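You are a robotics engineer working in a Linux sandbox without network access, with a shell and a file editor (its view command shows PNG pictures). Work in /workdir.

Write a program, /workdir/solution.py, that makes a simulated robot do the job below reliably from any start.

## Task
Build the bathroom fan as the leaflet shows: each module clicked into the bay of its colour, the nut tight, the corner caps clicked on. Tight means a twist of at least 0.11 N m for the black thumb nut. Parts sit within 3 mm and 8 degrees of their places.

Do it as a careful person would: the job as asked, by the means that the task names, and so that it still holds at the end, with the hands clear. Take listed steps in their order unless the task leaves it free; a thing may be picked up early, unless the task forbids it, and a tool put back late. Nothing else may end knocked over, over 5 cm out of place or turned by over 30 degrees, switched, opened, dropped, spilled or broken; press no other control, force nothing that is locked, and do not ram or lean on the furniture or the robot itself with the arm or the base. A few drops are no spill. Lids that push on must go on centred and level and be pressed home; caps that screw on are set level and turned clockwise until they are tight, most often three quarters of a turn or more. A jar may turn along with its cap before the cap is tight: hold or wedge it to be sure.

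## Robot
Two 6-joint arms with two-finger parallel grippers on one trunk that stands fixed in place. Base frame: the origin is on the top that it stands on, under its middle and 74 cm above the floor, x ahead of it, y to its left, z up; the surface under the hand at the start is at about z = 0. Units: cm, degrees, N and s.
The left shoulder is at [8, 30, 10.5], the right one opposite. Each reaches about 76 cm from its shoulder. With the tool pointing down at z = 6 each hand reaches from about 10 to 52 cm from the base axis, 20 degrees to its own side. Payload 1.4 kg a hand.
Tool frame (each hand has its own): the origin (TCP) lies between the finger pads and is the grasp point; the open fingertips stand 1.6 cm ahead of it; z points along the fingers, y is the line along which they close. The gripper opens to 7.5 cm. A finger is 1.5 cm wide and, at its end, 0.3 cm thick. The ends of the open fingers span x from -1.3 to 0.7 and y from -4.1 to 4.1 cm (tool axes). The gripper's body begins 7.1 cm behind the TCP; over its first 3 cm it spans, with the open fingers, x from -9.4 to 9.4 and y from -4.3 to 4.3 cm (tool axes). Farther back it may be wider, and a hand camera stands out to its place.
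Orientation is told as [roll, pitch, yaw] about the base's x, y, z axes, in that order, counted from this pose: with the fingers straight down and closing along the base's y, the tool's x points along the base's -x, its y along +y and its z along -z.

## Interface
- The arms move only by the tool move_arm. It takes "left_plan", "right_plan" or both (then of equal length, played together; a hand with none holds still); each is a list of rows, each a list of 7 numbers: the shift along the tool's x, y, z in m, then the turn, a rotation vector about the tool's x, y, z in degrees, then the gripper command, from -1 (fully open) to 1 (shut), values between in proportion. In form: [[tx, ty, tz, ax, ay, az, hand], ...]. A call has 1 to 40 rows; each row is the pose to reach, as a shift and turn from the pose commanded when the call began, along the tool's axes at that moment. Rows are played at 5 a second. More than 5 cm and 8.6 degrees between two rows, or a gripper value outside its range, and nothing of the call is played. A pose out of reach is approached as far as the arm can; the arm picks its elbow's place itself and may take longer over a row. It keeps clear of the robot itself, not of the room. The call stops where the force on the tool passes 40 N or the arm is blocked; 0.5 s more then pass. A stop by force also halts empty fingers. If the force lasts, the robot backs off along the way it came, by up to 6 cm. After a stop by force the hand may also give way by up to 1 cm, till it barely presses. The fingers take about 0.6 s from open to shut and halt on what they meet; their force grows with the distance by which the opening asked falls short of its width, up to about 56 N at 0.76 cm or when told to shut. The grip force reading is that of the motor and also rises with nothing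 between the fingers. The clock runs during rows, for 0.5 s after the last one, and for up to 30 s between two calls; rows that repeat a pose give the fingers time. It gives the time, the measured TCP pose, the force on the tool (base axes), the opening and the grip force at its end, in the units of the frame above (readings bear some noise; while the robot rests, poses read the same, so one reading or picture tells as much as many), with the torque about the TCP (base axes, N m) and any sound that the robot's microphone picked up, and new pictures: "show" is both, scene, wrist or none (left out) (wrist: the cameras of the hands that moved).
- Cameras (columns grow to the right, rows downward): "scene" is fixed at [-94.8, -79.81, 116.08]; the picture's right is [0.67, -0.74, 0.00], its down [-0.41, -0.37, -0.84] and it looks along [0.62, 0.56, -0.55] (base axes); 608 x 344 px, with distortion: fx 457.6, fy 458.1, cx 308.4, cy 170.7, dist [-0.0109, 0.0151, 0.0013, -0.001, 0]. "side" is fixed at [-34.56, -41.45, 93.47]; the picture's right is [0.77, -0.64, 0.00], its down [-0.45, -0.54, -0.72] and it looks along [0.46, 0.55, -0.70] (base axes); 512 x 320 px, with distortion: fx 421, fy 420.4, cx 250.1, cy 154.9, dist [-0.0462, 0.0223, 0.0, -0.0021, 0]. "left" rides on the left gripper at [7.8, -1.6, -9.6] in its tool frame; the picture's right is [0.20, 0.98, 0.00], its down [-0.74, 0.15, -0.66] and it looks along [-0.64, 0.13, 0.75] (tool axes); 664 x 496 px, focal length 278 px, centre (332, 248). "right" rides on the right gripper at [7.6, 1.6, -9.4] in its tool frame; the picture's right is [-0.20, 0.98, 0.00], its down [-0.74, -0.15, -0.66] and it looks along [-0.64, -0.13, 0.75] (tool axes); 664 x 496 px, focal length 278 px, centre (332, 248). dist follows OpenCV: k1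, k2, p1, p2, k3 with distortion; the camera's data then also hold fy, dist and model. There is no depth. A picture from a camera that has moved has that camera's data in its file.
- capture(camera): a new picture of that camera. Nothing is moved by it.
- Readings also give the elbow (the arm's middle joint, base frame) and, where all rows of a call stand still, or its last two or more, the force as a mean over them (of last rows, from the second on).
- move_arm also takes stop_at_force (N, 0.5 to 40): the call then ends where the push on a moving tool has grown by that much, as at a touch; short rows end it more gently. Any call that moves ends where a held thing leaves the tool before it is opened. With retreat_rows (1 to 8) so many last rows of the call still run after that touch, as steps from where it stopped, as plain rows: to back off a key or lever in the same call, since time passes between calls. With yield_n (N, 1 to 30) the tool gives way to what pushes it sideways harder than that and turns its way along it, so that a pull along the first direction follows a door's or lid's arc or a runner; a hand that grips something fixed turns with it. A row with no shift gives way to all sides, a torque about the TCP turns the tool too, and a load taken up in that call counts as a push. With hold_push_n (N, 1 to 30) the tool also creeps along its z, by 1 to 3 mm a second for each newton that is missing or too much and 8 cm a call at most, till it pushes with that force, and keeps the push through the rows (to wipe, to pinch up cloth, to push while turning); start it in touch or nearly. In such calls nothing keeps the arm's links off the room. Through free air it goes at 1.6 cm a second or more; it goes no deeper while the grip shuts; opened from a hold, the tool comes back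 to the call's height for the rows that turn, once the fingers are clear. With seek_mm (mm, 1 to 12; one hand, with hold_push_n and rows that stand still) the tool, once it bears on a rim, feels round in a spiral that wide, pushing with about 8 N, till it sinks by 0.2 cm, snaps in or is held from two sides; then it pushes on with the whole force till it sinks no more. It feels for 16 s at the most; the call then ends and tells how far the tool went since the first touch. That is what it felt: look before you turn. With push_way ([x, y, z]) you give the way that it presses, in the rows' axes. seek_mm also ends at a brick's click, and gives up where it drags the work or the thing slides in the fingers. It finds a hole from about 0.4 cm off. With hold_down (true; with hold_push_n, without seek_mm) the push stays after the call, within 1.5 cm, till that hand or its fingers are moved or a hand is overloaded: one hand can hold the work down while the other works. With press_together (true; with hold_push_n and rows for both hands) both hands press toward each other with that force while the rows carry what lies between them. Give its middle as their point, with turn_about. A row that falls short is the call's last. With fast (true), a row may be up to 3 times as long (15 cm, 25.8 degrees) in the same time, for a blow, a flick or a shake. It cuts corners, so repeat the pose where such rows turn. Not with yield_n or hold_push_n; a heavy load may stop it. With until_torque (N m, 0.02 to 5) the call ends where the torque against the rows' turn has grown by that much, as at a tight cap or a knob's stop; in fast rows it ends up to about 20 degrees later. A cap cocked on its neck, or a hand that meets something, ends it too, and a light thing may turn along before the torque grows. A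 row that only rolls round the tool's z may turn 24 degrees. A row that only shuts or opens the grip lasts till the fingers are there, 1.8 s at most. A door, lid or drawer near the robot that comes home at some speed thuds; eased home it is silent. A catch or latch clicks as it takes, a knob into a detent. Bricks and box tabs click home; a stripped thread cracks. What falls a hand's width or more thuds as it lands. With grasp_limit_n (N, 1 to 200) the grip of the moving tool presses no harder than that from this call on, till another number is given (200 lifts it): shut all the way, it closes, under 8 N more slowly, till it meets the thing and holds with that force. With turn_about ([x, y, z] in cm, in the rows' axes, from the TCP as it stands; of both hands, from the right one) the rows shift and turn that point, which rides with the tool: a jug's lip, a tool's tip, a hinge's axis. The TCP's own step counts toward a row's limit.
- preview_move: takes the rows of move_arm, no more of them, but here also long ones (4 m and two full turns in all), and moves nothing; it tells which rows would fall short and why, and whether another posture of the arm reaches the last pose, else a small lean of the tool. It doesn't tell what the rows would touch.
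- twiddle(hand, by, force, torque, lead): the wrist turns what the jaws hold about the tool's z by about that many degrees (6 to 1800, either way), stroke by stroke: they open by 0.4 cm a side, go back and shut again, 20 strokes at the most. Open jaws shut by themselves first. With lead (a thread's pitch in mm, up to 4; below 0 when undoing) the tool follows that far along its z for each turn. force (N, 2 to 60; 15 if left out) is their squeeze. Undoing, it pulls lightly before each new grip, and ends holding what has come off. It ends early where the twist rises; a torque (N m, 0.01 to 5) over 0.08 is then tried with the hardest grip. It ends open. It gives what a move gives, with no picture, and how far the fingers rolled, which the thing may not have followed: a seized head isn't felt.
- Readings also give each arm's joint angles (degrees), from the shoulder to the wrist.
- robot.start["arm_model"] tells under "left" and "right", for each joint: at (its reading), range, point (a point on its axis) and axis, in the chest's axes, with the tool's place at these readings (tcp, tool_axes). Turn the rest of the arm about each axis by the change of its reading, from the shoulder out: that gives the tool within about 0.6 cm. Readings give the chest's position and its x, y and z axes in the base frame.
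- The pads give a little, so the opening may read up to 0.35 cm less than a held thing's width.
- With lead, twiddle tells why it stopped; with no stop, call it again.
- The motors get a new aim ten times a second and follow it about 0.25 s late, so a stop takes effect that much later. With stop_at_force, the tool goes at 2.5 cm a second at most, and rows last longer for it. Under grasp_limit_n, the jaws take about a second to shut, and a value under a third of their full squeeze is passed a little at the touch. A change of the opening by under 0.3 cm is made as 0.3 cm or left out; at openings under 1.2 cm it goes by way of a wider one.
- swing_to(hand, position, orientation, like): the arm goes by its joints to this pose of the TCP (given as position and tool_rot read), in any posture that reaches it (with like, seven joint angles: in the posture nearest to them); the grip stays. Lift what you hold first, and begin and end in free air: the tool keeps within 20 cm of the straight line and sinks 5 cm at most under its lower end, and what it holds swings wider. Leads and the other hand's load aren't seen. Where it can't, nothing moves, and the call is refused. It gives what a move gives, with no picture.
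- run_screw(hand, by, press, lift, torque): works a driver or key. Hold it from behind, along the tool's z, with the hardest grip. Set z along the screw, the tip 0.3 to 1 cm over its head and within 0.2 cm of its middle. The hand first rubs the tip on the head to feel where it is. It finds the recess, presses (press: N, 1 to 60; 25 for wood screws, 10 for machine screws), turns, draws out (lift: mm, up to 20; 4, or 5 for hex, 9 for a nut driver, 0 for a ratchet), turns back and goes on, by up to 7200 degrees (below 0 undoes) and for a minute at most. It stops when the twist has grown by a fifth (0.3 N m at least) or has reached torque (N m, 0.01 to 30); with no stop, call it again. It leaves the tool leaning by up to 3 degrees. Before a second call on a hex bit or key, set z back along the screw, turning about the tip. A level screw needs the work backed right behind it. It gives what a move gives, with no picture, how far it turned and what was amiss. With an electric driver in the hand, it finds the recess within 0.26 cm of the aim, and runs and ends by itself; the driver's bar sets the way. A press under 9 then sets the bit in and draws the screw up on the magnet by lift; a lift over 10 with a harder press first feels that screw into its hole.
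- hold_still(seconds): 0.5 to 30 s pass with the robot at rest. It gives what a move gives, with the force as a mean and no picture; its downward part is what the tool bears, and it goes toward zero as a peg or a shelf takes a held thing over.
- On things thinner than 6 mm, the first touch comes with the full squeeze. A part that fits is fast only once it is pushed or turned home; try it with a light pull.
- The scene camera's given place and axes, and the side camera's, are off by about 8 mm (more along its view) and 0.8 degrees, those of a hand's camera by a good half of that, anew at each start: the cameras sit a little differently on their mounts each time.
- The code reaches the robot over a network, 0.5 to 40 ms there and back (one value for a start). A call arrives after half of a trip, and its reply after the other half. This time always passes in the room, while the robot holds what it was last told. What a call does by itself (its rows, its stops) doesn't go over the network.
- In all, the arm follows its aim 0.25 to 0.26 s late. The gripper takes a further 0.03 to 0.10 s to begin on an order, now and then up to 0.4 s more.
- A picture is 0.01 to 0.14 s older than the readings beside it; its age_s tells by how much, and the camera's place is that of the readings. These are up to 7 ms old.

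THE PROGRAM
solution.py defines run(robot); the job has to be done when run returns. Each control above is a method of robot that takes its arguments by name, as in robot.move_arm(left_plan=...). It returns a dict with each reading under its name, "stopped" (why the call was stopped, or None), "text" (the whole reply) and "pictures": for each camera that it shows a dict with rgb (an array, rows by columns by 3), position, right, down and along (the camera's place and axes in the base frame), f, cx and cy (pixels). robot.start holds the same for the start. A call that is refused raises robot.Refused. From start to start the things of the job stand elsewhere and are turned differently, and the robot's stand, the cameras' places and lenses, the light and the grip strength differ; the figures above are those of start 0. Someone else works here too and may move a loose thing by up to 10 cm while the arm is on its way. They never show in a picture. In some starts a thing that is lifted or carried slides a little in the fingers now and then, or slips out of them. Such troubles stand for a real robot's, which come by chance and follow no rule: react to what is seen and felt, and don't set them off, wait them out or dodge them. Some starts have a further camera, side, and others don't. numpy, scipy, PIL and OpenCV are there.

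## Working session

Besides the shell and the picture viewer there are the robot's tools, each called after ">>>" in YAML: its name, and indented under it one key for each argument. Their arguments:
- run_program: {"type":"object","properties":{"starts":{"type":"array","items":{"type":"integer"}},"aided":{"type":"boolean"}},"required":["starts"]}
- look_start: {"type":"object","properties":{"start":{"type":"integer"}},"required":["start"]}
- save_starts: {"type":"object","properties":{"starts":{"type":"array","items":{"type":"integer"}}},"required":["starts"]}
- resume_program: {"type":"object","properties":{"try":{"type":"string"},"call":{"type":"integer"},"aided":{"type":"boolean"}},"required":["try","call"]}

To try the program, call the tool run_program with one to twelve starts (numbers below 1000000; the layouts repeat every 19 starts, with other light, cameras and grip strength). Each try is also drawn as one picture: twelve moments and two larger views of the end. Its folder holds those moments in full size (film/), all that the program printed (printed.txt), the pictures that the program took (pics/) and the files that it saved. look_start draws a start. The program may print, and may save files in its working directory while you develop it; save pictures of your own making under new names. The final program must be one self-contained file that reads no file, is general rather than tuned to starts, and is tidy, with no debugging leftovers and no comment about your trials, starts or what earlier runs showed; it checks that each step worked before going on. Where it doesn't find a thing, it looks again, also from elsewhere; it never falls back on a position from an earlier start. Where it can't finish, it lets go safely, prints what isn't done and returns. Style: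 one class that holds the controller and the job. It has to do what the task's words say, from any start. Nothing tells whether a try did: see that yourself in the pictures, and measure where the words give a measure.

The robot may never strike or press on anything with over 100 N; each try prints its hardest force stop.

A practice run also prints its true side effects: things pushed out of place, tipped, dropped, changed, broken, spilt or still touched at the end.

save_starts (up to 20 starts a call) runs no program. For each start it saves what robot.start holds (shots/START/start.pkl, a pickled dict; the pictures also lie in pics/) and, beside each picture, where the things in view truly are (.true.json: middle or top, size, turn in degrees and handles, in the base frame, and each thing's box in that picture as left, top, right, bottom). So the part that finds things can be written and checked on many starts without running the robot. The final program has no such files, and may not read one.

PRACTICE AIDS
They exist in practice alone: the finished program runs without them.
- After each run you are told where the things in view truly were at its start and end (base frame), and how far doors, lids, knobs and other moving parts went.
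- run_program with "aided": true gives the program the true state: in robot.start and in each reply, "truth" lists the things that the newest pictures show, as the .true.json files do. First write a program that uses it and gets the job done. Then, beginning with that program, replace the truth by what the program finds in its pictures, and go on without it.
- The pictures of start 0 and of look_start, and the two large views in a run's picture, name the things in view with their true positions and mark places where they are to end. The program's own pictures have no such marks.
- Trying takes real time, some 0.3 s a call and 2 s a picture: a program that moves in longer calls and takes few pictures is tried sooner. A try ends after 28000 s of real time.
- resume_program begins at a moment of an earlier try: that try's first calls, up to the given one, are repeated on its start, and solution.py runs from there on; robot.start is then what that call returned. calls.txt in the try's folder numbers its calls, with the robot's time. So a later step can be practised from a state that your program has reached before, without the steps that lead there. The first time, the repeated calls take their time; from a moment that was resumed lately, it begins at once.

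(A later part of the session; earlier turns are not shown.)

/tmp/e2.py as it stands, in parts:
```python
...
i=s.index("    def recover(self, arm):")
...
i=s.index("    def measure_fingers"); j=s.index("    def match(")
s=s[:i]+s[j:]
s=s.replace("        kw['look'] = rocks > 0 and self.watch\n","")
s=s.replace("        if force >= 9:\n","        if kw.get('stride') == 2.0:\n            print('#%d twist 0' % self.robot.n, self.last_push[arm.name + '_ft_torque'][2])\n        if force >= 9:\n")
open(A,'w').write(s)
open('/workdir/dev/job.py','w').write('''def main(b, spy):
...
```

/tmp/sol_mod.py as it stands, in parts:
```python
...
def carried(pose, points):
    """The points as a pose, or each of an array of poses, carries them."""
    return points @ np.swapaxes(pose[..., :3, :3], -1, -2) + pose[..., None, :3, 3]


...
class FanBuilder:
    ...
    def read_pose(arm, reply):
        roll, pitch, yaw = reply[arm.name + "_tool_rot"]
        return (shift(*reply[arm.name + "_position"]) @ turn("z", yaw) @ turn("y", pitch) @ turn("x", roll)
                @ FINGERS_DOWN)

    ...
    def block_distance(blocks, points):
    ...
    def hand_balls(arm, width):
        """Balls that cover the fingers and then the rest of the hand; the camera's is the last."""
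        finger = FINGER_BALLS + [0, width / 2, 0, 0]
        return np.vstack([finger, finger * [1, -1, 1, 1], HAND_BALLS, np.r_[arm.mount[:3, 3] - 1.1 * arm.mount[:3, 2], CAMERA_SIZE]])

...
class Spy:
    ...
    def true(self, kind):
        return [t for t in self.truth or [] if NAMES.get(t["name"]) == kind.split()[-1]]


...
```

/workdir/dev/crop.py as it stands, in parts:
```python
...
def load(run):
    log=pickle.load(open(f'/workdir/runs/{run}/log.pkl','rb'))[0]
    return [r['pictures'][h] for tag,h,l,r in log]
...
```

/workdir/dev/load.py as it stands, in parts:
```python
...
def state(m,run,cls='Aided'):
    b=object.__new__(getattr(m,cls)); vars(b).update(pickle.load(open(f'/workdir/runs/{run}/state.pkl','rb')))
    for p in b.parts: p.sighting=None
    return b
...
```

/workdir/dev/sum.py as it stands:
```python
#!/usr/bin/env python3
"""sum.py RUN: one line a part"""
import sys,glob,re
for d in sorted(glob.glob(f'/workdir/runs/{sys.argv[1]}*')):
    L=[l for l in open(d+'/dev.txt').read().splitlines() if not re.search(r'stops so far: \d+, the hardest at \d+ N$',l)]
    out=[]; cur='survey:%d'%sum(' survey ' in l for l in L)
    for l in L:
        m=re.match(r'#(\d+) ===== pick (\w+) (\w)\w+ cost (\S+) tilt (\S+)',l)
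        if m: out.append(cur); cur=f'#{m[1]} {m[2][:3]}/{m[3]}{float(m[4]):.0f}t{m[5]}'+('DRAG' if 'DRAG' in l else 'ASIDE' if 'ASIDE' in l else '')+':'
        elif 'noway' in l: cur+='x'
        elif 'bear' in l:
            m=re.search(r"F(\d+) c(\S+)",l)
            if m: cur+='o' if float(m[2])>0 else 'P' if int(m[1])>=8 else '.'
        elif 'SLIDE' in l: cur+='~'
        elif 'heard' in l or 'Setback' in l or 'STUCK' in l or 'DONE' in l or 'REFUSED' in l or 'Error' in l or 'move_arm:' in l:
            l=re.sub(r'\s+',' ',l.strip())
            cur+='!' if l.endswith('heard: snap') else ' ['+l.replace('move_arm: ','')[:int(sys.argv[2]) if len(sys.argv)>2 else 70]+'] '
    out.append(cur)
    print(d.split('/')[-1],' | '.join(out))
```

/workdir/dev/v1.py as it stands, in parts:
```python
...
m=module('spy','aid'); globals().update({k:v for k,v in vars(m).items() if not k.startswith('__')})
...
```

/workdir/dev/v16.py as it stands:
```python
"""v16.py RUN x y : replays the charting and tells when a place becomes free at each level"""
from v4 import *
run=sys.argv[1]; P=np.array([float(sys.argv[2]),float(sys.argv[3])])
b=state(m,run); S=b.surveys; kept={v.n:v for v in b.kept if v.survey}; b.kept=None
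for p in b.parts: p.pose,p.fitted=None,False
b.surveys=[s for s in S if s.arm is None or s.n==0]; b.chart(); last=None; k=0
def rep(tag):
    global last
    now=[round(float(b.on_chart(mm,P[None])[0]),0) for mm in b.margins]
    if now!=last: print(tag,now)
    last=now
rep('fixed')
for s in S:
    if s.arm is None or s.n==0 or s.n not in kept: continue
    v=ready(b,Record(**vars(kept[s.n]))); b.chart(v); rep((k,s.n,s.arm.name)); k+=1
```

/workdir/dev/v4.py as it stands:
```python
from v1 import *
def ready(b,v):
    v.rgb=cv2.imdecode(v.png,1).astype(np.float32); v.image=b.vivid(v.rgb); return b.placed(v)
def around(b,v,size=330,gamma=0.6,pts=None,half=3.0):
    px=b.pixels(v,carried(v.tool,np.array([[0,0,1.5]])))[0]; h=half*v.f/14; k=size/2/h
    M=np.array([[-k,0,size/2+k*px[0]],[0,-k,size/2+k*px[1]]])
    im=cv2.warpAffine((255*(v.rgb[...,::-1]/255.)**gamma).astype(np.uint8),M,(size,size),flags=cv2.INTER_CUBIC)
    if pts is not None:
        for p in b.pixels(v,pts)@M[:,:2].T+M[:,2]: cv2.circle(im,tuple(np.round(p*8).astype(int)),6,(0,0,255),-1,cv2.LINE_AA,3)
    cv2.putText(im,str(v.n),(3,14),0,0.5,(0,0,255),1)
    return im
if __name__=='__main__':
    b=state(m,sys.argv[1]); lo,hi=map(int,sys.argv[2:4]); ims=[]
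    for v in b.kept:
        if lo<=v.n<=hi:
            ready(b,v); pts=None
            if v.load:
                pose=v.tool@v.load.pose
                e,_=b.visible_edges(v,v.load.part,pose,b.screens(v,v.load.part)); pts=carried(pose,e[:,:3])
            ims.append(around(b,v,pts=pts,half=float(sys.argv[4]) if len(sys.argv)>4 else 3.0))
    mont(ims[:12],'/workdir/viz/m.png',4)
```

>>> run_program:
  starts: [168,169,170,171,172,173,174,175,176,177,178,179]

```text
start 168: the program ran to its end; ended at 1248 s after 643 calls; force stops 0; side effects: none; picture: runs/047_start168/film.png
truly, at the start (base frame, cm): fan motor middle [43.4, 24.6, 3.6], turned -70.0 degrees; grey impeller middle [19.7, 51.3, 1.2], turned 151.0 degrees; fan grille middle [40.8, 46.6, 1.9], turned 90.0 degrees; green timer module middle [47.3, 10.3, 0.9], turned 117.0 degrees; orange terminal block middle [18.7, 1.1, 0.9], turned 176.0 degrees; blue damp sensor middle [28.4, 6.5, 0.9], turned 129.0 degrees; black thumb nut middle [13.0, 12.6, 0.7], turned 141.0 degrees; grey corner cap middle [15.9, -10.5, 0.7], turned -89.0 degrees; grey corner cap middle [23.0, 8.6, 0.7], turned 46.0 degrees; grey corner cap middle [39.8, 17.4, 0.7], turned 90.0 degrees; grey corner cap middle [48.0, 4.0, 0.7], turned 42.0 degrees; fan carton middle [52.0, -27.0, 8.5], turned -99.0 degrees; fan housing middle [26.5, 25.0, 5.9], turned -90.0 degrees; leaflet middle [62.6, 18.6, 13.3], turned -89.0 degrees
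truly, at the end (base frame, cm): grey impeller middle [26.5, 24.9, 6.7], turned 93.0 degrees; fan grille middle [26.6, 25.0, 9.5], turned 90.0 degrees; green timer module middle [32.6, 25.0, 8.3], turned 90.0 degrees; black capacitor middle [26.5, 31.2, 8.3], turned 90.0 degrees; grey corner cap middle [33.1, 31.6, 10.5], turned 1.0 degrees; grey corner cap middle [19.9, 18.4, 10.5], turned 30.0 degrees; grey corner cap middle [33.1, 18.4, 10.5], turned 69.0 degrees; fan carton middle [52.0, -27.0, 8.5], turned -99.0 degrees; fan housing middle [26.5, 25.0, 5.9], turned -90.0 degrees
DONE t=1248

start 169: the program ran to its end; ended at 1269 s after 657 calls; force stops 0; side effects: none; picture: runs/047_start169/film.png
truly, at the start (base frame, cm): fan motor middle [13.7, 46.5, 3.6], turned -21.0 degrees; grey impeller middle [20.7, 66.9, 1.2], turned 53.0 degrees; fan grille middle [27.0, 48.5, 1.9], turned -89.0 degrees; green timer module middle [19.7, -12.7, 0.9], turned -13.0 degrees; orange terminal block middle [15.5, 4.8, 0.9], turned 5.0 degrees; black capacitor middle [11.6, 23.3, 0.9], turned 16.0 degrees; blue damp sensor middle [41.7, 24.6, 0.9], turned 9.0 degrees; black thumb nut middle [25.1, -12.7, 0.7], turned 14.0 degrees; grey corner cap middle [31.2, -10.6, 0.7], turned -51.0 degrees; grey corner cap middle [41.6, 34.5, 0.7], turned -1.0 degrees; grey corner cap middle [42.2, 20.5, 0.7], turned -157.0 degrees; grey corner cap middle [24.7, 5.5, 0.7], turned -63.0 degrees; fan carton middle [52.0, -27.0, 8.5], turned -99.0 degrees; fan housing middle [26.5, 25.0, 5.9], turned -90.0 degrees; leaflet middle [58.8, 29.6, 13.3], turned -100.0 degrees
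truly, at the end (base frame, cm): fan motor middle [26.5, 24.9, 5.4], turned -92.0 degrees; grey impeller middle [26.4, 25.0, 6.7], turned -40.0 degrees; fan grille middle [26.5, 24.9, 9.5], turned 180.0 degrees; green timer module middle [32.6, 25.0, 8.3], turned -90.0 degrees; blue damp sensor middle [26.5, 18.8, 8.3], turned -90.0 degrees; grey corner cap middle [33.1, 31.6, 10.5], turned 10.0 degrees; grey corner cap middle [33.1, 18.4, 10.5], turned -31.0 degrees; grey corner cap middle [19.9, 18.4, 10.5], turned -98.0 degrees; fan carton middle [52.0, -27.0, 8.5], turned -99.0 degrees; fan housing middle [26.5, 25.0, 5.9], turned -90.0 degrees
DONE t=1269

start 170: the program ran to its end; ended at 1215 s after 623 calls; force stops 0; side effects: none; picture: runs/047_start170/film.png
truly, at the start (base frame, cm): fan motor middle [42.4, 32.3, 3.6], turned -78.0 degrees; grey impeller middle [13.3, 55.6, 1.2], turned -105.0 degrees; fan grille middle [40.4, 51.6, 1.9], turned -47.0 degrees; green timer module middle [33.2, -4.6, 0.9], turned -33.0 degrees; orange terminal block middle [28.1, 0.7, 0.9], turned -152.0 degrees; black capacitor middle [11.5, -1.0, 0.9], turned -51.0 degrees; blue damp sensor middle [16.7, -6.1, 0.9], turned 45.0 degrees; black thumb nut middle [41.7, 23.4, 0.7], turned -131.0 degrees; grey corner cap middle [36.8, 13.4, 0.7], turned -169.0 degrees; grey corner cap middle [30.5, 9.6, 0.7], turned 116.0 degrees; grey corner cap middle [26.4, 5.1, 0.7], turned 39.0 degrees; grey corner cap middle [38.6, -10.8, 0.7], turned 176.0 degrees; fan carton middle [52.0, -27.0, 8.5], turned -99.0 degrees; fan housing middle [26.5, 25.0, 5.9], turned -90.0 degrees; leaflet middle [57.9, 15.4, 13.3], turned -94.0 degrees
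truly, at the end (base frame, cm): fan motor middle [26.5, 24.9, 5.4], turned 88.0 degrees; grey impeller middle [26.7, 24.9, 6.7], turned 162.0 degrees; fan grille middle [26.6, 24.9, 9.5], turned -90.0 degrees; green timer module middle [32.7, 25.0, 8.3], turned -91.0 degrees; orange terminal block middle [20.4, 25.0, 8.3], turned -90.0 degrees; blue damp sensor middle [26.5, 18.8, 8.3], turned 90.0 degrees; grey corner cap middle [33.1, 18.3, 10.5], turned -108.0 degrees; grey corner cap middle [19.9, 18.4, 10.5], turned 117.0 degrees; grey corner cap middle [33.1, 31.5, 10.5], turned -64.0 degrees; fan carton middle [52.0, -27.0, 8.5], turned -99.0 degrees; fan housing middle [26.5, 25.0, 5.9], turned -90.0 degrees
DONE t=1215

start 171: the program ran to its end; ended at 1131 s after 601 calls; force stops 0; side effects: none; picture: runs/047_start171/film.png
truly, at the start (base frame, cm): fan motor middle [15.5, 42.9, 3.6], turned 175.0 degrees; grey impeller middle [20.5, 63.3, 1.2], turned 104.0 degrees; fan grille middle [32.7, 47.2, 1.9], turned -83.0 degrees; green timer module middle [18.1, -9.2, 0.9], turned -92.0 degrees; orange terminal block middle [30.6, 6.7, 0.9], turned 16.0 degrees; black capacitor middle [11.6, 6.5, 0.9], turned -110.0 degrees; blue damp sensor middle [29.2, -12.7, 0.9], turned -71.0 degrees; black thumb nut middle [7.8, 16.1, 0.7], turned 176.0 degrees; grey corner cap middle [18.1, 6.4, 0.7], turned -106.0 degrees; grey corner cap middle [26.0, 1.7, 0.7], turned 71.0 degrees; grey corner cap middle [30.5, 2.7, 0.7], turned -82.0 degrees; grey corner cap middle [28.5, 11.9, 0.7], turned 161.0 degrees; fan carton middle [52.0, -27.0, 8.5], turned -99.0 degrees; fan housing middle [26.5, 25.0, 5.9], turned -90.0 degrees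; leaflet middle [57.6, 18.7, 13.3], turned -103.0 degrees
truly, at the end (base frame, cm): fan motor middle [26.5, 25.0, 5.4], turned 87.0 degrees; grey impeller middle [26.4, 25.0, 6.7], turned 11.0 degrees; fan grille middle [26.5, 25.0, 9.5], turned -90.0 degrees; green timer module middle [32.7, 25.0, 8.3], turned -91.0 degrees; orange terminal block middle [20.4, 25.0, 8.3], turned 90.0 degrees; black capacitor middle [26.5, 31.2, 8.3], turned -91.0 degrees; blue damp sensor middle [26.5, 18.9, 8.3], turned -91.0 degrees; black thumb nut middle [26.5, 25.0, 8.6], turned -179.0 degrees; grey corner cap middle [33.1, 31.6, 10.5], turned -45.0 degrees; grey corner cap middle [19.9, 18.4, 10.5], turned 102.0 degrees; grey corner cap middle [33.1, 18.4, 10.5], turned 100.0 degrees; fan carton middle [52.0, -27.0, 8.5], turned -99.0 degrees; fan housing middle [26.5, 25.0, 5.9], turned -90.0 degrees
DONE t=1131

start 172: the program ran to its end; ended at 1294 s after 666 calls; force stops 0; side effects: none; picture: runs/047_start172/film.png
truly, at the start (base frame, cm): fan motor middle [12.3, 14.4, 3.6], turned 134.0 degrees; grey impeller middle [22.3, 70.7, 1.2], turned -177.0 degrees; fan grille middle [26.6, 51.1, 1.9], turned -76.0 degrees; green timer module middle [42.0, 33.9, 0.9], turned -145.0 degrees; orange terminal block middle [32.8, 5.2, 0.9], turned -164.0 degrees; black capacitor middle [39.6, 5.2, 0.9], turned 2.0 degrees; blue damp sensor middle [0.5, 19.5, 0.9], turned -130.0 degrees; black thumb nut middle [37.7, 12.1, 0.7], turned 112.0 degrees; grey corner cap middle [39.8, 0.0, 0.7], turned 98.0 degrees; grey corner cap middle [14.3, -1.0, 0.7], turned 162.0 degrees; grey corner cap middle [25.8, 3.0, 0.7], turned 105.0 degrees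; grey corner cap middle [13.7, 8.1, 0.7], turned 164.0 degrees; fan carton middle [52.0, -27.0, 8.5], turned -99.0 degrees; fan housing middle [26.5, 25.0, 5.9], turned -90.0 degrees; leaflet middle [58.7, 24.0, 13.3], turned -96.0 degrees
truly, at the end (base frame, cm): fan motor middle [26.5, 25.0, 5.4], turned 88.0 degrees; grey impeller middle [26.4, 24.9, 6.7], turned 30.0 degrees; fan grille middle [26.6, 25.0, 9.5], turned -90.0 degrees; green timer module middle [32.6, 25.0, 8.3], turned 90.0 degrees; black capacitor middle [26.4, 31.1, 8.3], turned 91.0 degrees; grey corner cap middle [33.1, 18.4, 10.5], turned 129.0 degrees; grey corner cap middle [33.1, 31.6, 10.5], turned -101.0 degrees; grey corner cap middle [19.9, 18.4, 10.5], turned 106.0 degrees; fan carton middle [52.0, -27.0, 8.5], turned -99.0 degrees; fan housing middle [26.5, 25.0, 5.9], turned -90.0 degrees
DONE t=1294

start 173: the program ran to its end; ended at 1226 s after 650 calls; force stops 0; side effects: none; picture: runs/047_start173/film.png
truly, at the start (base frame, cm): fan motor middle [15.8, 53.5, 3.6], turned -52.0 degrees; grey impeller middle [31.3, 62.2, 1.2], turned 151.0 degrees; fan grille middle [31.7, 46.1, 1.9], turned -92.0 degrees; green timer module middle [12.1, 13.5, 0.9], turned -39.0 degrees; orange terminal block middle [22.6, -14.6, 0.9], turned 123.0 degrees; black capacitor middle [28.3, 8.7, 0.9], turned 29.0 degrees; blue damp sensor middle [37.8, -8.2, 0.9], turned -156.0 degrees; black thumb nut middle [20.9, 0.3, 0.7], turned 5.0 degrees; grey corner cap middle [41.8, 23.7, 0.7], turned 30.0 degrees; grey corner cap middle [33.7, 13.4, 0.7], turned -75.0 degrees; grey corner cap middle [12.3, 26.0, 0.7], turned -25.0 degrees; grey corner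 cap middle [37.7, 11.3, 0.7], turned -82.0 degrees; fan carton middle [52.0, -27.0, 8.5], turned -99.0 degrees; fan housing middle [26.5, 25.0, 5.9], turned -90.0 degrees; leaflet middle [56.8, 24.8, 13.3], turned -87.0 degrees
truly, at the end (base frame, cm): fan motor middle [26.5, 25.0, 5.4], turned 88.0 degrees; grey impeller middle [26.5, 24.9, 6.7], turned 51.0 degrees; fan grille middle [26.6, 25.0, 9.5], turned 180.0 degrees; green timer module middle [32.6, 25.0, 8.3], turned -90.0 degrees; orange terminal block middle [20.3, 25.0, 8.3], turned 90.0 degrees; black capacitor middle [26.5, 31.2, 8.3], turned 90.0 degrees; blue damp sensor middle [26.5, 18.9, 8.3], turned -89.0 degrees; black thumb nut middle [26.5, 25.0, 8.6], turned 41.0 degrees; grey corner cap middle [19.9, 18.4, 10.5], turned 89.0 degrees; grey corner cap middle [33.1, 31.6, 10.5], turned 76.0 degrees; grey corner cap middle [33.1, 18.4, 10.5], turned 152.0 degrees; grey corner cap middle [19.9, 31.6, 10.5], turned 36.0 degrees; fan carton middle [52.0, -27.0, 8.5], turned -99.0 degrees; fan housing middle [26.5, 25.0, 5.9], turned -90.0 degrees
DONE t=1226

start 174: the program ran to its end; ended at 1295 s after 665 calls; force stops 0; side effects: none; picture: runs/047_start174/film.png
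truly, at the start (base frame, cm): grey impeller middle [23.3, 57.9, 1.2], turned 55.0 degrees; fan grille middle [40.6, 49.0, 1.9], turned -6.0 degrees; green timer module middle [23.8, 8.9, 0.9], turned 21.0 degrees; orange terminal block middle [38.2, 4.2, 0.9], turned 93.0 degrees; black capacitor middle [42.5, 18.5, 0.9], turned -95.0 degrees; blue damp sensor middle [21.4, 1.0, 0.9], turned 27.0 degrees; black thumb nut middle [37.1, 11.7, 0.7], turned 70.0 degrees; grey corner cap middle [39.8, -12.5, 0.7], turned 24.0 degrees; grey corner cap middle [38.7, 22.6, 0.7], turned 89.0 degrees; grey corner cap middle [36.4, -8.7, 0.7], turned 159.0 degrees; grey corner cap middle [27.3, -6.8, 0.7], turned 41.0 degrees; fan carton middle [52.1, -27.0, 8.5], turned -99.0 degrees; fan housing middle [26.5, 25.0, 5.9], turned -90.0 degrees; leaflet middle [62.0, 27.1, 13.3], turned -90.0 degrees
truly, at the end (base frame, cm): grey impeller middle [26.4, 25.1, 6.7], turned -10.0 degrees; fan grille middle [26.5, 25.0, 9.5], turned -90.0 degrees; green timer module middle [32.6, 25.0, 8.3], turned -89.0 degrees; orange terminal block middle [20.3, 25.0, 8.3], turned 90.0 degrees; black capacitor middle [26.4, 31.2, 8.3], turned 90.0 degrees; blue damp sensor middle [26.4, 18.9, 8.3], turned 89.0 degrees; black thumb nut middle [26.4, 25.0, 8.6], turned 70.0 degrees; grey corner cap middle [33.0, 18.4, 10.5], turned 84.0 degrees; grey corner cap middle [19.8, 31.6, 10.5], turned 59.0 degrees; grey corner cap middle [33.0, 31.6, 10.5], turned -142.0 degrees; grey corner cap middle [19.8, 18.4, 10.5], turned 73.0 degrees; fan carton middle [52.4, -26.9, 8.5], turned -98.0 degrees; fan housing middle [26.4, 25.0, 5.9], turned -90.0 degrees
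DONE t=1295

start 175: the program ran to its end; ended at 1290 s after 681 calls; force stops 0; side effects: none; picture: runs/047_start175/film.png
truly, at the start (base frame, cm): fan motor middle [26.0, 62.7, 3.6], turned 150.0 degrees; grey impeller middle [14.8, 56.6, 1.2], turned -118.0 degrees; fan grille middle [37.6, 46.5, 1.9], turned 48.0 degrees; green timer module middle [13.4, 21.5, 0.9], turned 39.0 degrees; orange terminal block middle [13.5, -13.2, 0.9], turned 91.0 degrees; black capacitor middle [14.9, 12.2, 0.9], turned -15.0 degrees; blue damp sensor middle [6.0, 10.8, 0.9], turned 47.0 degrees; black thumb nut middle [22.9, 11.7, 0.7], turned 54.0 degrees; grey corner cap middle [44.5, 23.6, 0.7], turned 56.0 degrees; grey corner cap middle [39.8, 26.8, 0.7], turned 14.0 degrees; grey corner cap middle [35.9, 8.6, 0.7], turned 48.0 degrees; grey corner cap middle [29.4, 2.6, 0.7], turned 77.0 degrees; fan carton middle [52.0, -27.0, 8.5], turned -99.0 degrees; fan housing middle [26.5, 25.0, 5.9], turned -90.0 degrees; leaflet middle [61.2, 23.3, 13.3], turned -89.0 degrees
truly, at the end (base frame, cm): fan motor middle [26.5, 25.0, 5.4], turned 88.0 degrees; grey impeller middle [26.6, 24.9, 6.7], turned 148.0 degrees; fan grille middle [26.5, 24.9, 9.5], turned 0.0 degrees; green timer module middle [32.6, 24.9, 8.3], turned 90.0 degrees; blue damp sensor middle [26.5, 18.8, 8.3], turned 90.0 degrees; grey corner cap middle [33.1, 31.5, 10.5], turned 175.0 degrees; grey corner cap middle [19.9, 18.4, 10.5], turned 48.0 degrees; grey corner cap middle [33.1, 18.3, 10.5], turned 107.0 degrees; fan carton middle [52.0, -27.0, 8.5], turned -99.0 degrees; fan housing middle [26.5, 25.0, 5.9], turned -90.0 degrees
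DONE t=1290

start 176: the program ran to its end; ended at 1251 s after 650 calls; force stops 0; side effects: none; picture: runs/047_start176/film.png
truly, at the start (base frame, cm): fan motor middle [41.9, 17.9, 3.6], turned -4.0 degrees; grey impeller middle [58.2, 11.9, 1.2], turned 118.0 degrees; fan grille middle [57.7, -9.8, 1.9], turned 106.0 degrees; green timer module middle [21.4, 14.5, 0.9], turned 44.0 degrees; orange terminal block middle [29.8, -16.4, 0.9], turned -96.0 degrees; black capacitor middle [48.3, 5.0, 0.9], turned 67.0 degrees; blue damp sensor middle [4.5, 12.6, 0.9], turned -131.0 degrees; black thumb nut middle [11.8, 11.8, 0.7], turned 9.0 degrees; grey corner cap middle [4.3, -8.2, 0.7], turned -164.0 degrees; grey corner cap middle [40.2, -9.0, 0.7], turned 107.0 degrees; grey corner cap middle [21.6, 1.4, 0.7], turned -103.0 degrees; grey corner cap middle [16.2, 24.3, 0.7], turned -117.0 degrees; leaflet middle [37.2, -34.7, 13.3], turned -178.0 degrees; fan housing middle [35.0, 3.5, 5.9], turned 180.0 degrees
truly, at the end (base frame, cm): fan motor middle [35.0, 3.5, 5.4], turned -2.0 degrees; grey impeller middle [35.0, 3.4, 6.7], turned 118.0 degrees; fan grille middle [34.9, 3.6, 9.5], turned 180.0 degrees; green timer module middle [34.9, -2.6, 8.3], turned -1.0 degrees; orange terminal block middle [35.0, 9.7, 8.3], turned -1.0 degrees; black capacitor middle [41.1, 3.5, 8.3], turned 180.0 degrees; blue damp sensor middle [28.8, 3.5, 8.3], turned -179.0 degrees; black thumb nut middle [35.0, 3.5, 8.6], turned 134.0 degrees; grey corner cap middle [28.3, -3.1, 10.5], turned -105.0 degrees; grey corner cap middle [28.4, 10.1, 10.5], turned -44.0 degrees; grey corner cap middle [41.6, 10.1, 10.5], turned -103.0 degrees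; grey corner cap middle [41.5, -3.1, 10.5], turned -28.0 degrees; leaflet middle [37.2, -34.7, 13.3], turned -178.0 degrees; fan housing middle [35.0, 3.5, 5.9], turned 180.0 degrees
DONE t=1251

start 177: the program ran to its end; ended at 1279 s after 649 calls; force stops 0; side effects: none; picture: runs/047_start177/film.png
truly, at the start (base frame, cm): fan motor middle [47.3, 57.0, 3.6], turned 3.0 degrees; grey impeller middle [13.0, 69.6, 1.2], turned 15.0 degrees; fan grille middle [31.4, 45.9, 1.9], turned -108.0 degrees; green timer module middle [27.2, 4.3, 0.9], turned 170.0 degrees; orange terminal block middle [40.2, -2.4, 0.9], turned -52.0 degrees; black capacitor middle [18.6, 2.9, 0.9], turned 69.0 degrees; blue damp sensor middle [28.9, -10.1, 0.9], turned -138.0 degrees; black thumb nut middle [23.0, 8.9, 0.7], turned -37.0 degrees; grey corner cap middle [33.5, 4.6, 0.7], turned 16.0 degrees; grey corner cap middle [40.1, 12.6, 0.7], turned -71.0 degrees; grey corner cap middle [33.3, -3.7, 0.7], turned -104.0 degrees; grey corner cap middle [13.8, 7.8, 0.7], turned -6.0 degrees; fan carton middle [52.0, -27.0, 8.5], turned -99.0 degrees; fan housing middle [26.5, 25.0, 5.9], turned -90.0 degrees; leaflet middle [57.2, 15.4, 13.3], turned -90.0 degrees
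truly, at the end (base frame, cm): fan motor middle [26.5, 24.9, 5.4], turned -92.0 degrees; grey impeller middle [26.5, 25.0, 6.7], turned -83.0 degrees; fan grille middle [26.5, 24.9, 9.5], turned 180.0 degrees; green timer module middle [32.7, 25.0, 8.3], turned 88.0 degrees; blue damp sensor middle [26.5, 18.8, 8.3], turned -89.0 degrees; grey corner cap middle [19.9, 18.4, 10.5], turned 17.0 degrees; grey corner cap middle [33.2, 31.6, 10.5], turned 49.0 degrees; grey corner cap middle [33.1, 18.4, 10.5], turned 24.0 degrees; fan carton middle [52.0, -27.0, 8.5], turned -99.0 degrees; fan housing middle [26.5, 25.0, 5.9], turned -90.0 degrees
DONE t=1279

start 178: the program ran to its end; ended at 1165 s after 617 calls; force stops 0; side effects: none; picture: runs/047_start178/film.png
truly, at the start (base frame, cm): fan motor middle [35.2, 63.9, 3.6], turned -55.0 degrees; grey impeller middle [14.5, 46.1, 1.2], turned -47.0 degrees; fan grille middle [36.1, 49.4, 1.9], turned -84.0 degrees; green timer module middle [37.9, 1.4, 0.9], turned 71.0 degrees; orange terminal block middle [43.2, 32.0, 0.9], turned -102.0 degrees; black capacitor middle [20.8, 4.0, 0.9], turned -171.0 degrees; blue damp sensor middle [24.0, 10.1, 0.9], turned -104.0 degrees; black thumb nut middle [28.4, 3.2, 0.7], turned 28.0 degrees; grey corner cap middle [38.7, -4.2, 0.7], turned 158.0 degrees; grey corner cap middle [34.7, 37.5, 0.7], turned 168.0 degrees; grey corner cap middle [34.0, -1.2, 0.7], turned 93.0 degrees; grey corner cap middle [25.2, -5.8, 0.7], turned 129.0 degrees; fan carton middle [52.0, -27.0, 8.5], turned -99.0 degrees; fan housing middle [26.5, 25.0, 5.9], turned -90.0 degrees; leaflet middle [57.3, 36.7, 13.3], turned -87.0 degrees
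truly, at the end (base frame, cm): fan motor middle [26.5, 25.0, 5.4], turned -92.0 degrees; grey impeller middle [26.6, 25.0, 6.7], turned -138.0 degrees; fan grille middle [26.5, 24.9, 9.5], turned 180.0 degrees; green timer module middle [32.7, 24.9, 8.3], turned 89.0 degrees; black capacitor middle [26.5, 31.1, 8.3], turned -91.0 degrees; grey corner cap middle [19.9, 18.4, 10.5], turned 98.0 degrees; grey corner cap middle [33.1, 31.6, 10.5], turned 138.0 degrees; grey corner cap middle [19.9, 31.6, 10.5], turned 151.0 degrees; grey corner cap middle [33.1, 18.4, 10.5], turned 159.0 degrees; fan carton middle [52.0, -27.0, 8.5], turned -99.0 degrees; fan housing middle [26.5, 25.0, 5.9], turned -90.0 degrees
DONE t=1165

start 179: the program ran to its end; ended at 1110 s after 601 calls; force stops 0; side effects: none; picture: runs/047_start179/film.png
truly, at the start (base frame, cm): fan motor middle [15.5, 53.2, 3.6], turned 58.0 degrees; grey impeller middle [22.5, 66.1, 1.2], turned -78.0 degrees; fan grille middle [33.5, 46.5, 1.9], turned -90.0 degrees; green timer module middle [42.2, 30.1, 0.9], turned 152.0 degrees; orange terminal block middle [42.7, 16.1, 0.9], turned -64.0 degrees; black capacitor middle [25.3, 8.0, 0.9], turned 14.0 degrees; blue damp sensor middle [35.0, 9.6, 0.9], turned 173.0 degrees; black thumb nut middle [42.0, 10.0, 0.7], turned -92.0 degrees; grey corner cap middle [40.8, -1.5, 0.7], turned -143.0 degrees; grey corner cap middle [45.2, -1.3, 0.7], turned 90.0 degrees; grey corner cap middle [2.4, 13.4, 0.7], turned -78.0 degrees; grey corner cap middle [28.0, -4.1, 0.7], turned 32.0 degrees; fan carton middle [52.0, -27.0, 8.5], turned -99.0 degrees; fan housing middle [26.5, 25.0, 5.9], turned -90.0 degrees; leaflet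 middle [56.5, 24.6, 13.3], turned -92.0 degrees
truly, at the end (base frame, cm): grey impeller middle [26.6, 25.1, 6.7], turned -174.0 degrees; fan grille middle [26.6, 25.0, 9.5], turned 180.0 degrees; green timer module middle [32.7, 25.0, 8.3], turned 90.0 degrees; orange terminal block middle [20.4, 25.0, 8.3], turned -89.0 degrees; black capacitor middle [26.5, 31.2, 8.3], turned 89.0 degrees; grey corner cap middle [33.1, 18.4, 10.5], turned -113.0 degrees; grey corner cap middle [19.9, 31.6, 10.5], turned 149.0 degrees; grey corner cap middle [33.1, 31.6, 10.5], turned 12.0 degrees; grey corner cap middle [19.9, 18.4, 10.5], turned 61.0 degrees; fan carton middle [52.0, -27.0, 8.5], turned -99.0 degrees; fan housing middle [26.5, 25.0, 5.9], turned -90.0 degrees
DONE t=1110
```

```bash
cd /workdir; python3 dev/sum.py 047 200; ls . viz shots 2>/dev/null | head -80
```

```text
047_start168 survey:14 | #48 mot/l5t10:..P | #70 imp/l0t0:.o...P | #93 nut/l0t0:..oo.oo.P | #430 blu/l1t0:...PP!P | #458 bla/l1t0:...P!P | #483 ora/l1t0:..ooP!P | #507 gre/l7t10:...P!P | #531 gri/l1t5:..P | #555 cap/l4t5:.o..!P | #577 cap/l4t5:.o..!P | #599 cap/l7t15:..!P | #618 cap/l3t5:...!P [DONE t=1248] 
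047_start169 survey:16 | #39 mot/l6t10: [Setback: the motor part isn't where it was]  | #45 mot/l3t10:..P | #63 imp/l0t0:....P | #84 nut/l1t0:..oo.oP | #420 blu/l4t0:..o.PP!Pxx | #447 bla/l14t16DRAG: | #465 bla/l3t10:...P!P | #487 ora/l1t0:..ooP!P | #510 gre/l2t0: [Setback: no clear way leads to the housing]  [#519 left hand out of reach, approached as far as the arm can: row 3 (row 3: the arm would meet the other arm; short by 1.1 cm and 1.0 degrees)] . | #531 gre/l1t0:..oPP!P | #556 gri/l1t0:.o.P | #577 cap/l4t5:..!P | #596 cap/l8t0:..!P | #616 cap/l5t5:..!P | #636 cap/l4t10:..!P [DONE t=1269] 
047_start170 survey:16 | #47 mot/l6t10:...P | #69 imp/l0t0:....P | #90 nut/l4t0:..oo.P | #423 blu/l1t0:...PP!P | #446 bla/l2t0:..ooP!P | #469 ora/l1t0:..ooP!P | #493 gre/l1t0:...PPPP! | #517 gri/l0t0:.o.P | #537 cap/l3t0:.o.!. | #557 cap/l3t5:.o.!P | #577 cap/l4t0:.oo.!P | #598 cap/l4t5:..!P [DONE t=1215] 
047_start171 survey:9 | #27 mot/l3t10:..P | #45 imp/l0t0:....P | #67 nut/l0t0:..P | #395 blu/l2t5:...PP!P | #419 bla/l1t0:...P!P | #443 ora/l1t0:...P!P | #466 gre/l1t0:...PP!P | #493 gri/l0t0:..P | #512 cap/l3t0:.o.!P | #532 cap/l3t0:.o..!P | #555 cap/l3t5:.o.!P | #577 cap/l3t0:...!P [DONE t=1131] 
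047_start172 survey:30 | #62 mot/l3t10:~..P | #83 imp/l1t0:....P | #107 nut/l1t0:..Pxxxxxxxxxxxxxxxxx | #450 blu/l8t21DRAG: | #472 blu/l2t0:..oo.PP!P | #497 bla/l1t0:...PPPP! | #523 ora/l1t0:...P!P | #547 gre/l5t0:..P!P | #570 gri/l1t5:..P | #589 cap/l4t5:...!P | #608 cap/l3t5:..!P | #626 cap/l3t5:..!P | #644 cap/l3t5:...!P [DONE t=1294] 
047_start173 survey:16 | #40 mot/l5t10:..P | #64 imp/l0t0:....P | #85 nut/l0t0:..ooP | #414 blu/l3t15:..PP!P | #437 bla/l0t0:...P!P | #461 ora/l2t0:...PPPP!P | #493 gre/l1t0:...PP!P | #517 gri/l1t0:..P | #537 cap/l5t5:...!P | #560 cap/l7t0:.o..!P | #584 cap/l14t27DRAG: | #606 cap/l4t5:..!P | #626 cap/l5t10:..!P [DONE t=1226] 
047_start174 survey:30 | #78 mot/l4t10:.o.P | #99 imp/l1t5:....P | #120 nut/l0t0:..oP | #451 blu/l0t0:...P!P | #472 bla/l2t0:...P!P | #496 ora/l2t5:..oo.oo.oo.P!P | #534 gre/l2t0:..P!P | #556 gri/l2t5:..P | #576 cap/l10t0:.o!.. | #598 cap/l4t5:..!P | #618 cap/l6t25: [Setback: the cap part has moved]  | #621 cap/l5t20: [Setback: a pose is out of reach]  | #624 cap/l6t25:.oo!P | #644 cap/l5t15:...!P [DONE t=1295] 
047_start175 survey:25 | #38 mot/l3t10:..P | #58 imp/l2t0:.o...P | #81 nut/l1t0:..P | #405 blu/l1t0:..PP!P | #427 bla/l0t0:...P!P | #451 ora/l2t0:...PP!P | #478 gre/l1t0DRAG: | #515 gre/l1t0DRAG: | #534 gre/l1t0DRAG: | #552 gre/l12t10:..oPP!P | #577 gri/l0t0:.o.P | #598 cap/l6t0:.o..!P | #618 cap/l3t0:..!P | #636 cap/l3t0:...!P | #657 cap/l5t0:.o.!P [DONE t=1290] 
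047_start176 survey:23 | #49 mot/l2t10:..P | #68 imp/l4t25:...P | #86 nut/l1t0:..P | #412 blu/l1t0:...PP!P | #435 bla/l6t15:..P!P | #475 ora/r5t20:..PP!P | #500 gre/r2t5:..o.PP!P | #526 gri/r7t25:..P | #549 cap/r9t35:...!P | #570 cap/r9t15:..!P | #592 cap/l4t10:.!. | #617 cap/l7t25: [Setback: the cap part isn't where it was]  | #629 cap/l7t25:..!P [DONE t=1251] 
047_start177 survey:17 | #45 mot/l3t10: [Setback: the motor part isn't where it was]  | #53 mot/l3t10: [Setback: the motor part has moved]  | #56 mot/l4t15:..P | #75 imp/l0t0:.o...P | #99 nut/l0t0:..oo.oo.P | #438 blu/l1t5:...PP!P | #463 bla/l0t0:..o.P!P | #487 ora/l3t5:...P!P | #511 gre/l1t0:..o.PP!P | #537 gri/l0t0:.oo.P | #558 cap/l3t0:.oo.!P | #581 cap/l3t0:.o..!P | #601 cap/l3t0:...!P | #624 cap/l4t0:.o.!P [DONE t=1279] 
047_start178 survey:16 | #45 mot/l5t10:.o.P | #69 imp/l0t0:....P | #90 nut/l0t0:..ooP | #419 blu/l1t0:..o.PP!P | #443 bla/l0t0:..P!P | #464 ora/l6t0:..P!P | #488 gre/l2t0:..PPPP! | #513 gri/l0t0:.o.P | #533 cap/l3t0:...!P | #553 cap/l3t0:.o..!P | #575 cap/l3t0:...!P | #595 cap/l4t5:...!P [DONE t=1165] 
047_start179 survey:12 | #38 mot/l4t10:..P | #59 imp/l0t0:....P | #80 nut/l3t0:..P | #406 blu/l2t5:...PP!P | #431 bla/l1t5:...P!P | #452 ora/l6t0:...P!P | #475 gre/l8t5:..o.PP!P | #503 gri/l0t0:..P | #522 cap/l5t10:.o.!P | #541 cap/l3t0:...!P | #560 cap/l3t5:..!P | #579 cap/l4t0:...!P [DONE t=1110] 
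.:
dev
layouts.txt
pics
runs
shots
solution.py
src
src_039
src_040
src_046
start0
viz

shots:
0
1
10
11
12
13
14
15
16
17
18
2
3
4
5
6
7
8
9

viz:
ds
m.png
m2.png
scenes_a.png
scenes_b.png
st10_black.pkl
```

```bash
cd /workdir/dev; python3 v16.py 047_start174 52 -27; python3 v16.py 046_start168 52 -27; grep survey ../runs/047_start174/dev.txt | cut -c1-150; grep -h -A12 '"fan carton"' ../shots/3/pics/*scene*.true.json | tr -d ' \n' | cut -c1-400
```

```text
fixed [-4.0, -4.0, -4.0, -4.0]
(25, 68, 'right') [-2.0, -2.0, -2.0, -2.0]
fixed [5.0, 5.0, 5.0, 5.0]
(8, 31, 'right') [8.0, 8.0, 10.0, 10.0]
(9, 33, 'right') [13.0, 14.0, 15.0, 15.0]
#10 survey left [ 48. -38. 109.  79. -20. -40.] cam [ 8. 37. 25.] miss ['motor', 'impeller', 'nut', 'blue', 'black', 'orange', 'green', 'grille', 'cap
#12 survey left [-14. -39. 103.  83. -12. -43.] cam [12. 34. 28.] miss ['motor', 'impeller', 'nut', 'blue', 'black', 'orange', 'green', 'grille', 'cap
#14 survey left [-52.   1.  82.  81.  16. -71.] cam [31. 19. 32.] miss ['motor', 'impeller', 'nut', 'blue', 'black', 'orange', 'green', 'grille', 'cap
#16 survey left [-62.  -5.  90.  82.  15. -96.] cam [30. 14. 33.] miss ['motor', 'impeller', 'nut', 'blue', 'black', 'orange', 'green', 'grille', 'cap
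#18 survey left [-88.  19.  54.  80.  -6. -50.] cam [14. -1. 29.] miss ['motor', 'impeller', 'nut', 'blue', 'black', 'orange', 'green', 'grille', 'cap
#20 survey left [-98. -28. 113.  83. -11. -67.] cam [13. 18. 24.] miss ['motor', 'impeller', 'nut', 'blue', 'black', 'orange', 'green', 'grille', 'cap
#25 survey left [88.  7. 84. 75. 22. 81.] cam [16. 64. 23.] miss ['motor', 'impeller', 'nut', 'blue', 'black', 'orange', 'green', 'grille', 'cap', 'ca
#27 survey left [ 81.  26.  66.  81. -22.  10.] cam [17. 57. 25.] miss ['motor', 'impeller', 'nut', 'blue', 'black', 'orange', 'green', 'grille', 'cap
#29 survey left [-48.  49.  23.  77. -10.  56.] cam [ 27. -12.  27.] miss ['motor', 'impeller', 'nut', 'blue', 'black', 'orange', 'green', 'grille', '
#31 survey left [ 78. -23. 100.  82. -17. -71.] cam [ 1. 47. 27.] miss ['motor', 'impeller', 'nut', 'blue', 'black', 'orange', 'green', 'grille', 'cap
#33 survey left [ 90. -18. 110.  83.  10. -31.] cam [ 0. 39. 25.] miss ['motor', 'impeller', 'nut', 'blue', 'black', 'orange', 'green', 'grille', 'cap
#35 survey left [ 60.  29.  55.  82. -18. -25.] cam [21. 57. 23.] miss ['motor', 'impeller', 'nut', 'blue', 'black', 'orange', 'green', 'grille', 'cap
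#37 survey left [-37.   9.  77.  81.  16.  86.] cam [28.  1. 26.] miss ['motor', 'impeller', 'nut', 'blue', 'black', 'orange', 'green', 'grille', 'cap
#39 survey left [ 11. -15. 120.  61. -14.  64.] cam [27. 21. 23.] miss ['motor', 'impeller', 'blue', 'black', 'grille', 'cap', 'cap', 'cap', 'cap']
#42 survey left [-60. -18. 113.  82.  15. -11.] cam [10. 24. 23.] miss ['motor', 'impeller', 'blue', 'cap', 'cap', 'cap']
#44 survey left [ 26. -18.  92.  81. -19. -74.] cam [19. 46. 30.] miss ['motor', 'impeller', 'cap', 'cap', 'cap']
#46 survey left [  8.   0.  95.  83. -18. -75.] cam [26. 42. 22.] miss ['motor', 'impeller', 'cap', 'cap', 'cap']
#48 survey left [ -9. -11. 114.  82. -18. -83.] cam [23. 36. 18.] miss ['motor', 'impeller', 'cap', 'cap', 'cap']
#50 survey left [-30. -13.  85.  81.  10. -84.] cam [29. 30. 37.] miss ['motor', 'impeller', 'cap', 'cap', 'cap']
#55 survey right [ 35.   7. 103.  61.  -2. -27.] cam [ 21. -12.  18.] miss ['motor', 'impeller', 'cap', 'cap', 'cap']
#57 survey right [-19. -19. 102.  82. -16. -64.] cam [ 26. -27.  26.] miss ['motor', 'impeller']
#60 survey right [ 62.  31.  67.  79.  22. -52.] cam [12.  7. 25.] miss ['motor', 'impeller']
#62 survey right [-14.  16.  68.  82.  15.  43.] cam [ 31. -42.  27.] miss ['motor', 'impeller']
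#64 survey right [ 20.   8. 101.  55.   6.  39.] cam [ 31. -27.  17.] miss ['motor', 'impeller', 'cap', 'cap']
#66 survey right [27. 16. 97. 54. 18. 43.] cam [ 33. -22.  14.] miss ['motor', 'impeller', 'cap']
#68 survey right [ 39.   4.  88.  65. -16.  -2.] cam [ 24. -16.  24.] miss ['motor', 'impeller']
#70 survey right [ 3. -8. 97. 81. 10. 39.] cam [ 22. -34.  26.] miss ['motor', 'impeller']
#74 survey left [ -5.  28.  80.  73. -17.  80.] cam [43. 13. 21.] miss ['motor', 'impeller']
#76 survey left [12.  8. 84. 74.  8. 34.] cam [32. 29. 24.] miss ['motor', 'impeller']
#78 survey left [21.  5. 98. 81. 17. 21.] cam [23. 34. 20.] miss ['motor']
{"time_s":0.0,"things":[{"name":"greyimpeller","centre":[23.3,57.9,1.2],"size":[8.3,8.6,2.4],"yaw":55.0,"tilt":0,"foot_top_z":[0.0,2.4],"box":[163,131,189,152]},{"name":"fangrille","centre":[40.6,49.0,1.9],"size":[16.0,16.0,3.8],"yaw":-6.0,"tilt":0,"foot_top_z":[0.0,3.8],"box":[217,92,246,132]},{"name":"greentimermodule","centre":[23.8,8.9,0.9],"size":[4.2,1.8,1.7],"yaw":21.0,"tilt":0,"foot_top_z"
```

```bash
cd /workdir/dev; cat > st11.py <<'EOF'
"""st11.py RUNS: least distance of the hand from the carton and the leaflet at the ends of calls"""
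from v4 import *
import glob,json
def props(start):
    out={}
    for f in glob.glob(f'/workdir/shots/{start%19}/pics/*.true.json'):
        for t in json.load(open(f))['things']:
            if t['name'] in('fan carton','leaflet'): out[t['name']]=t
    return out
for r in sys.argv[1:]:
  for d in sorted(glob.glob(f'/workdir/runs/{r}_start*')):
    run=d.split('/')[-1]; st=int(run.split('start')[1]); b=state(m,run); sv={v.n for v in b.kept if v.survey}; b.kept=None; L=log(run); P=props(st); row=[]
    for name,t in P.items():
        if name=='leaflet': continue
        blk=np.array([[*t['centre'][:2],t['yaw'],t['size'][0]/2,t['size'][1]/2,0,t['foot_top_z'][1]]]); best=[]
        for n,(nm,kw,rep) in enumerate(L):
            if not isinstance(rep,dict) or 'left_position' not in rep: continue
            for a in b.arms:
                T=b.read_pose(a,rep); hb=b.hand_balls(a,rep[a.name+'_width'])
                dd=(b.block_distance(blk,carried(T,hb[:,:3]))-hb[:,3]).min()
                if dd<5 and a.name+'_plan' in kw: best.append((round(float(dd),1),n,a.name[0],'S' if n in sv else '',T[:3,3].round().tolist()))
        row.append((t['centre'][:2],sorted(best)[:3]))
    print(run,row)
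EOF
python3 st11.py 043 046 047; python3 - <<'EOF'
import json,glob
for s in (3,16):
  for f in glob.glob(f'/workdir/shots/{s}/pics/*scene*.true.json'):
    print([t for t in json.load(open(f))['things'] if t['name'] in('fan carton','leaflet')])
EOF
```

```text
043_start146 [([52.1, -26.9], [(1.6, 590, 'l', '', [40.0, -15.0, 7.0]), (2.8, 592, 'l', '', [39.0, -16.0, 5.0]), (3.1, 593, 'l', '', [39.0, -16.0, 4.0])])]
043_start147 [([52.0, -27.0], [])]
043_start148 [([52.0, -26.9], [(4.6, 473, 'l', '', [45.0, -6.0, 3.0]), (4.7, 472, 'l', '', [46.0, -6.0, 5.0]), (4.8, 474, 'l', '', [45.0, -6.0, 3.0])])]
043_start149 [([52.0, -27.0], [])]
043_start150 [([52.0, -27.0], [])]
043_start151 [([52.0, -27.0], [])]
043_start152 [([52.0, -27.0], [])]
043_start153 [([52.0, -27.0], [])]
043_start154 [([52.0, -27.0], [])]
043_start155 [([52.0, -26.9], [(1.8, 581, 'l', '', [41.0, -11.0, 4.0]), (2.0, 582, 'l', '', [40.0, -11.0, 2.0]), (2.0, 583, 'l', '', [40.0, -11.0, 2.0])])]
043_start156 [([52.0, -27.0], [])]
043_start157 []
046_start158 [([52.0, -27.0], [])]
046_start159 [([52.0, -27.0], [])]
046_start160 [([52.0, -27.0], [])]
046_start161 []
046_start162 [([52.0, -27.0], [(1.9, 588, 'l', '', [44.0, -10.0, 3.0]), (2.0, 589, 'l', '', [44.0, -10.0, 6.0]), (2.2, 579, 'l', '', [43.0, -9.0, 7.0])])]
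046_start163 []
046_start164 [([52.2, -26.7], [])]
046_start165 [([52.1, -26.9], [(1.5, 585, 'l', '', [39.0, -15.0, 6.0]), (2.0, 563, 'l', '', [40.0, -16.0, 7.0]), (2.3, 584, 'l', '', [39.0, -15.0, 6.0])])]
046_start166 [([52.0, -27.0], [])]
046_start167 [([52.0, -26.9], [(4.6, 486, 'l', '', [46.0, -6.0, 5.0]), (4.6, 487, 'l', '', [45.0, -6.0, 3.0]), (4.6, 488, 'l', '', [45.0, -6.0, 2.0])])]
046_start168 [([52.0, -27.0], [(0.3, 33, 'r', 'S', [35.0, -37.0, 10.0]), (2.2, 43, 'r', 'S', [33.0, -31.0, 10.0]), (3.7, 45, 'r', '', [40.0, -11.0, 11.0])])]
046_start169 [([52.0, -27.0], [(3.3, 88, 'l', 'S', [41.0, -16.0, 18.0])])]
047_start168 [([52.0, -27.0], [(0.3, 41, 'r', 'S', [35.0, -37.0, 10.0])])]
047_start169 [([52.0, -27.0], [])]
047_start170 [([52.0, -27.0], [])]
047_start171 [([52.0, -27.0], [])]
047_start172 [([52.0, -27.0], [(2.5, 47, 'l', 'S', [41.0, -18.0, 15.0])])]
047_start173 [([52.0, -27.0], [])]
047_start174 [([52.0, -26.9], [(1.7, 629, 'l', '', [41.0, -11.0, 2.0]), (1.8, 628, 'l', '', [41.0, -11.0, 3.0]), (1.9, 627, 'l', '', [41.0, -11.0, 5.0])])]
047_start175 [([52.0, -27.0], [])]
047_start176 []
047_start177 [([52.0, -27.0], [])]
047_start178 [([52.0, -27.0], [])]
047_start179 [([52.0, -27.0], [])]
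[{'name': 'fan carton', 'centre': [52.0, -26.9, 8.5], 'size': [17.0, 11.0, 17.0], 'yaw': -99.0, 'tilt': 0, 'foot_top_z': [0.0, 17.0], 'box': [388, 68, 465, 138]}, {'name': 'leaflet', 'centre': [62.0, 27.1, 13.3], 'size': [42.0, 19.3, 26.5], 'yaw': -90.0, 'tilt': 0, 'foot_top_z': [0.0, 26.5], 'box': [227, 4, 344, 107]}]
[{'name': 'fan carton', 'centre': [52.0, -27.0, 8.5], 'size': [17.0, 11.0, 17.0], 'yaw': -99.0, 'tilt': 0, 'foot_top_z': [0.0, 17.0], 'box': [420, 105, 516, 190]}, {'name': 'leaflet', 'centre': [62.6, 18.6, 13.3], 'size': [42.0, 19.3, 26.5], 'yaw': -89.0, 'tilt': 0, 'foot_top_z': [0.0, 26.5], 'box': [253, 27, 398, 146]}]
```

```bash
cd /workdir/dev; ls ../runs/047_start168/pics | head -12; python3 - <<'EOF'
from v4 import *
b=state(m,'047_start168'); ims=[]
import glob
fs=sorted(glob.glob('../runs/047_start168/pics/*s[ci][ed]*.png'))
S=[s for s in b.surveys if s.arm is None]; print(fs,len(S))
for s,f in zip(S,fs):
    im=cv2.imread(f)
    if im.shape[:2]!=s.table.shape: print('shape'); continue
    o=im.copy(); o[s.table>0]=o[s.table>0]//2+np.uint8([110,0,110]); ims.append(np.hstack([im,o]))
w=max(i.shape[1] for i in ims)
cv2.imwrite('/workdir/viz/m.png',np.vstack([np.pad(i,((0,0),(0,w-i.shape[1]),(0,0))) for i in ims[-2:]]))
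EOF
```

```text
000_left.json
000_left.png
000_right.json
000_right.png
000_scene.json
000_scene.png
008_scene.json
008_scene.png
010_left.json
010_left.png
013_left.json
013_left.png
['../runs/047_start168/pics/000_scene.png', '../runs/047_start168/pics/008_scene.png'] 2
```

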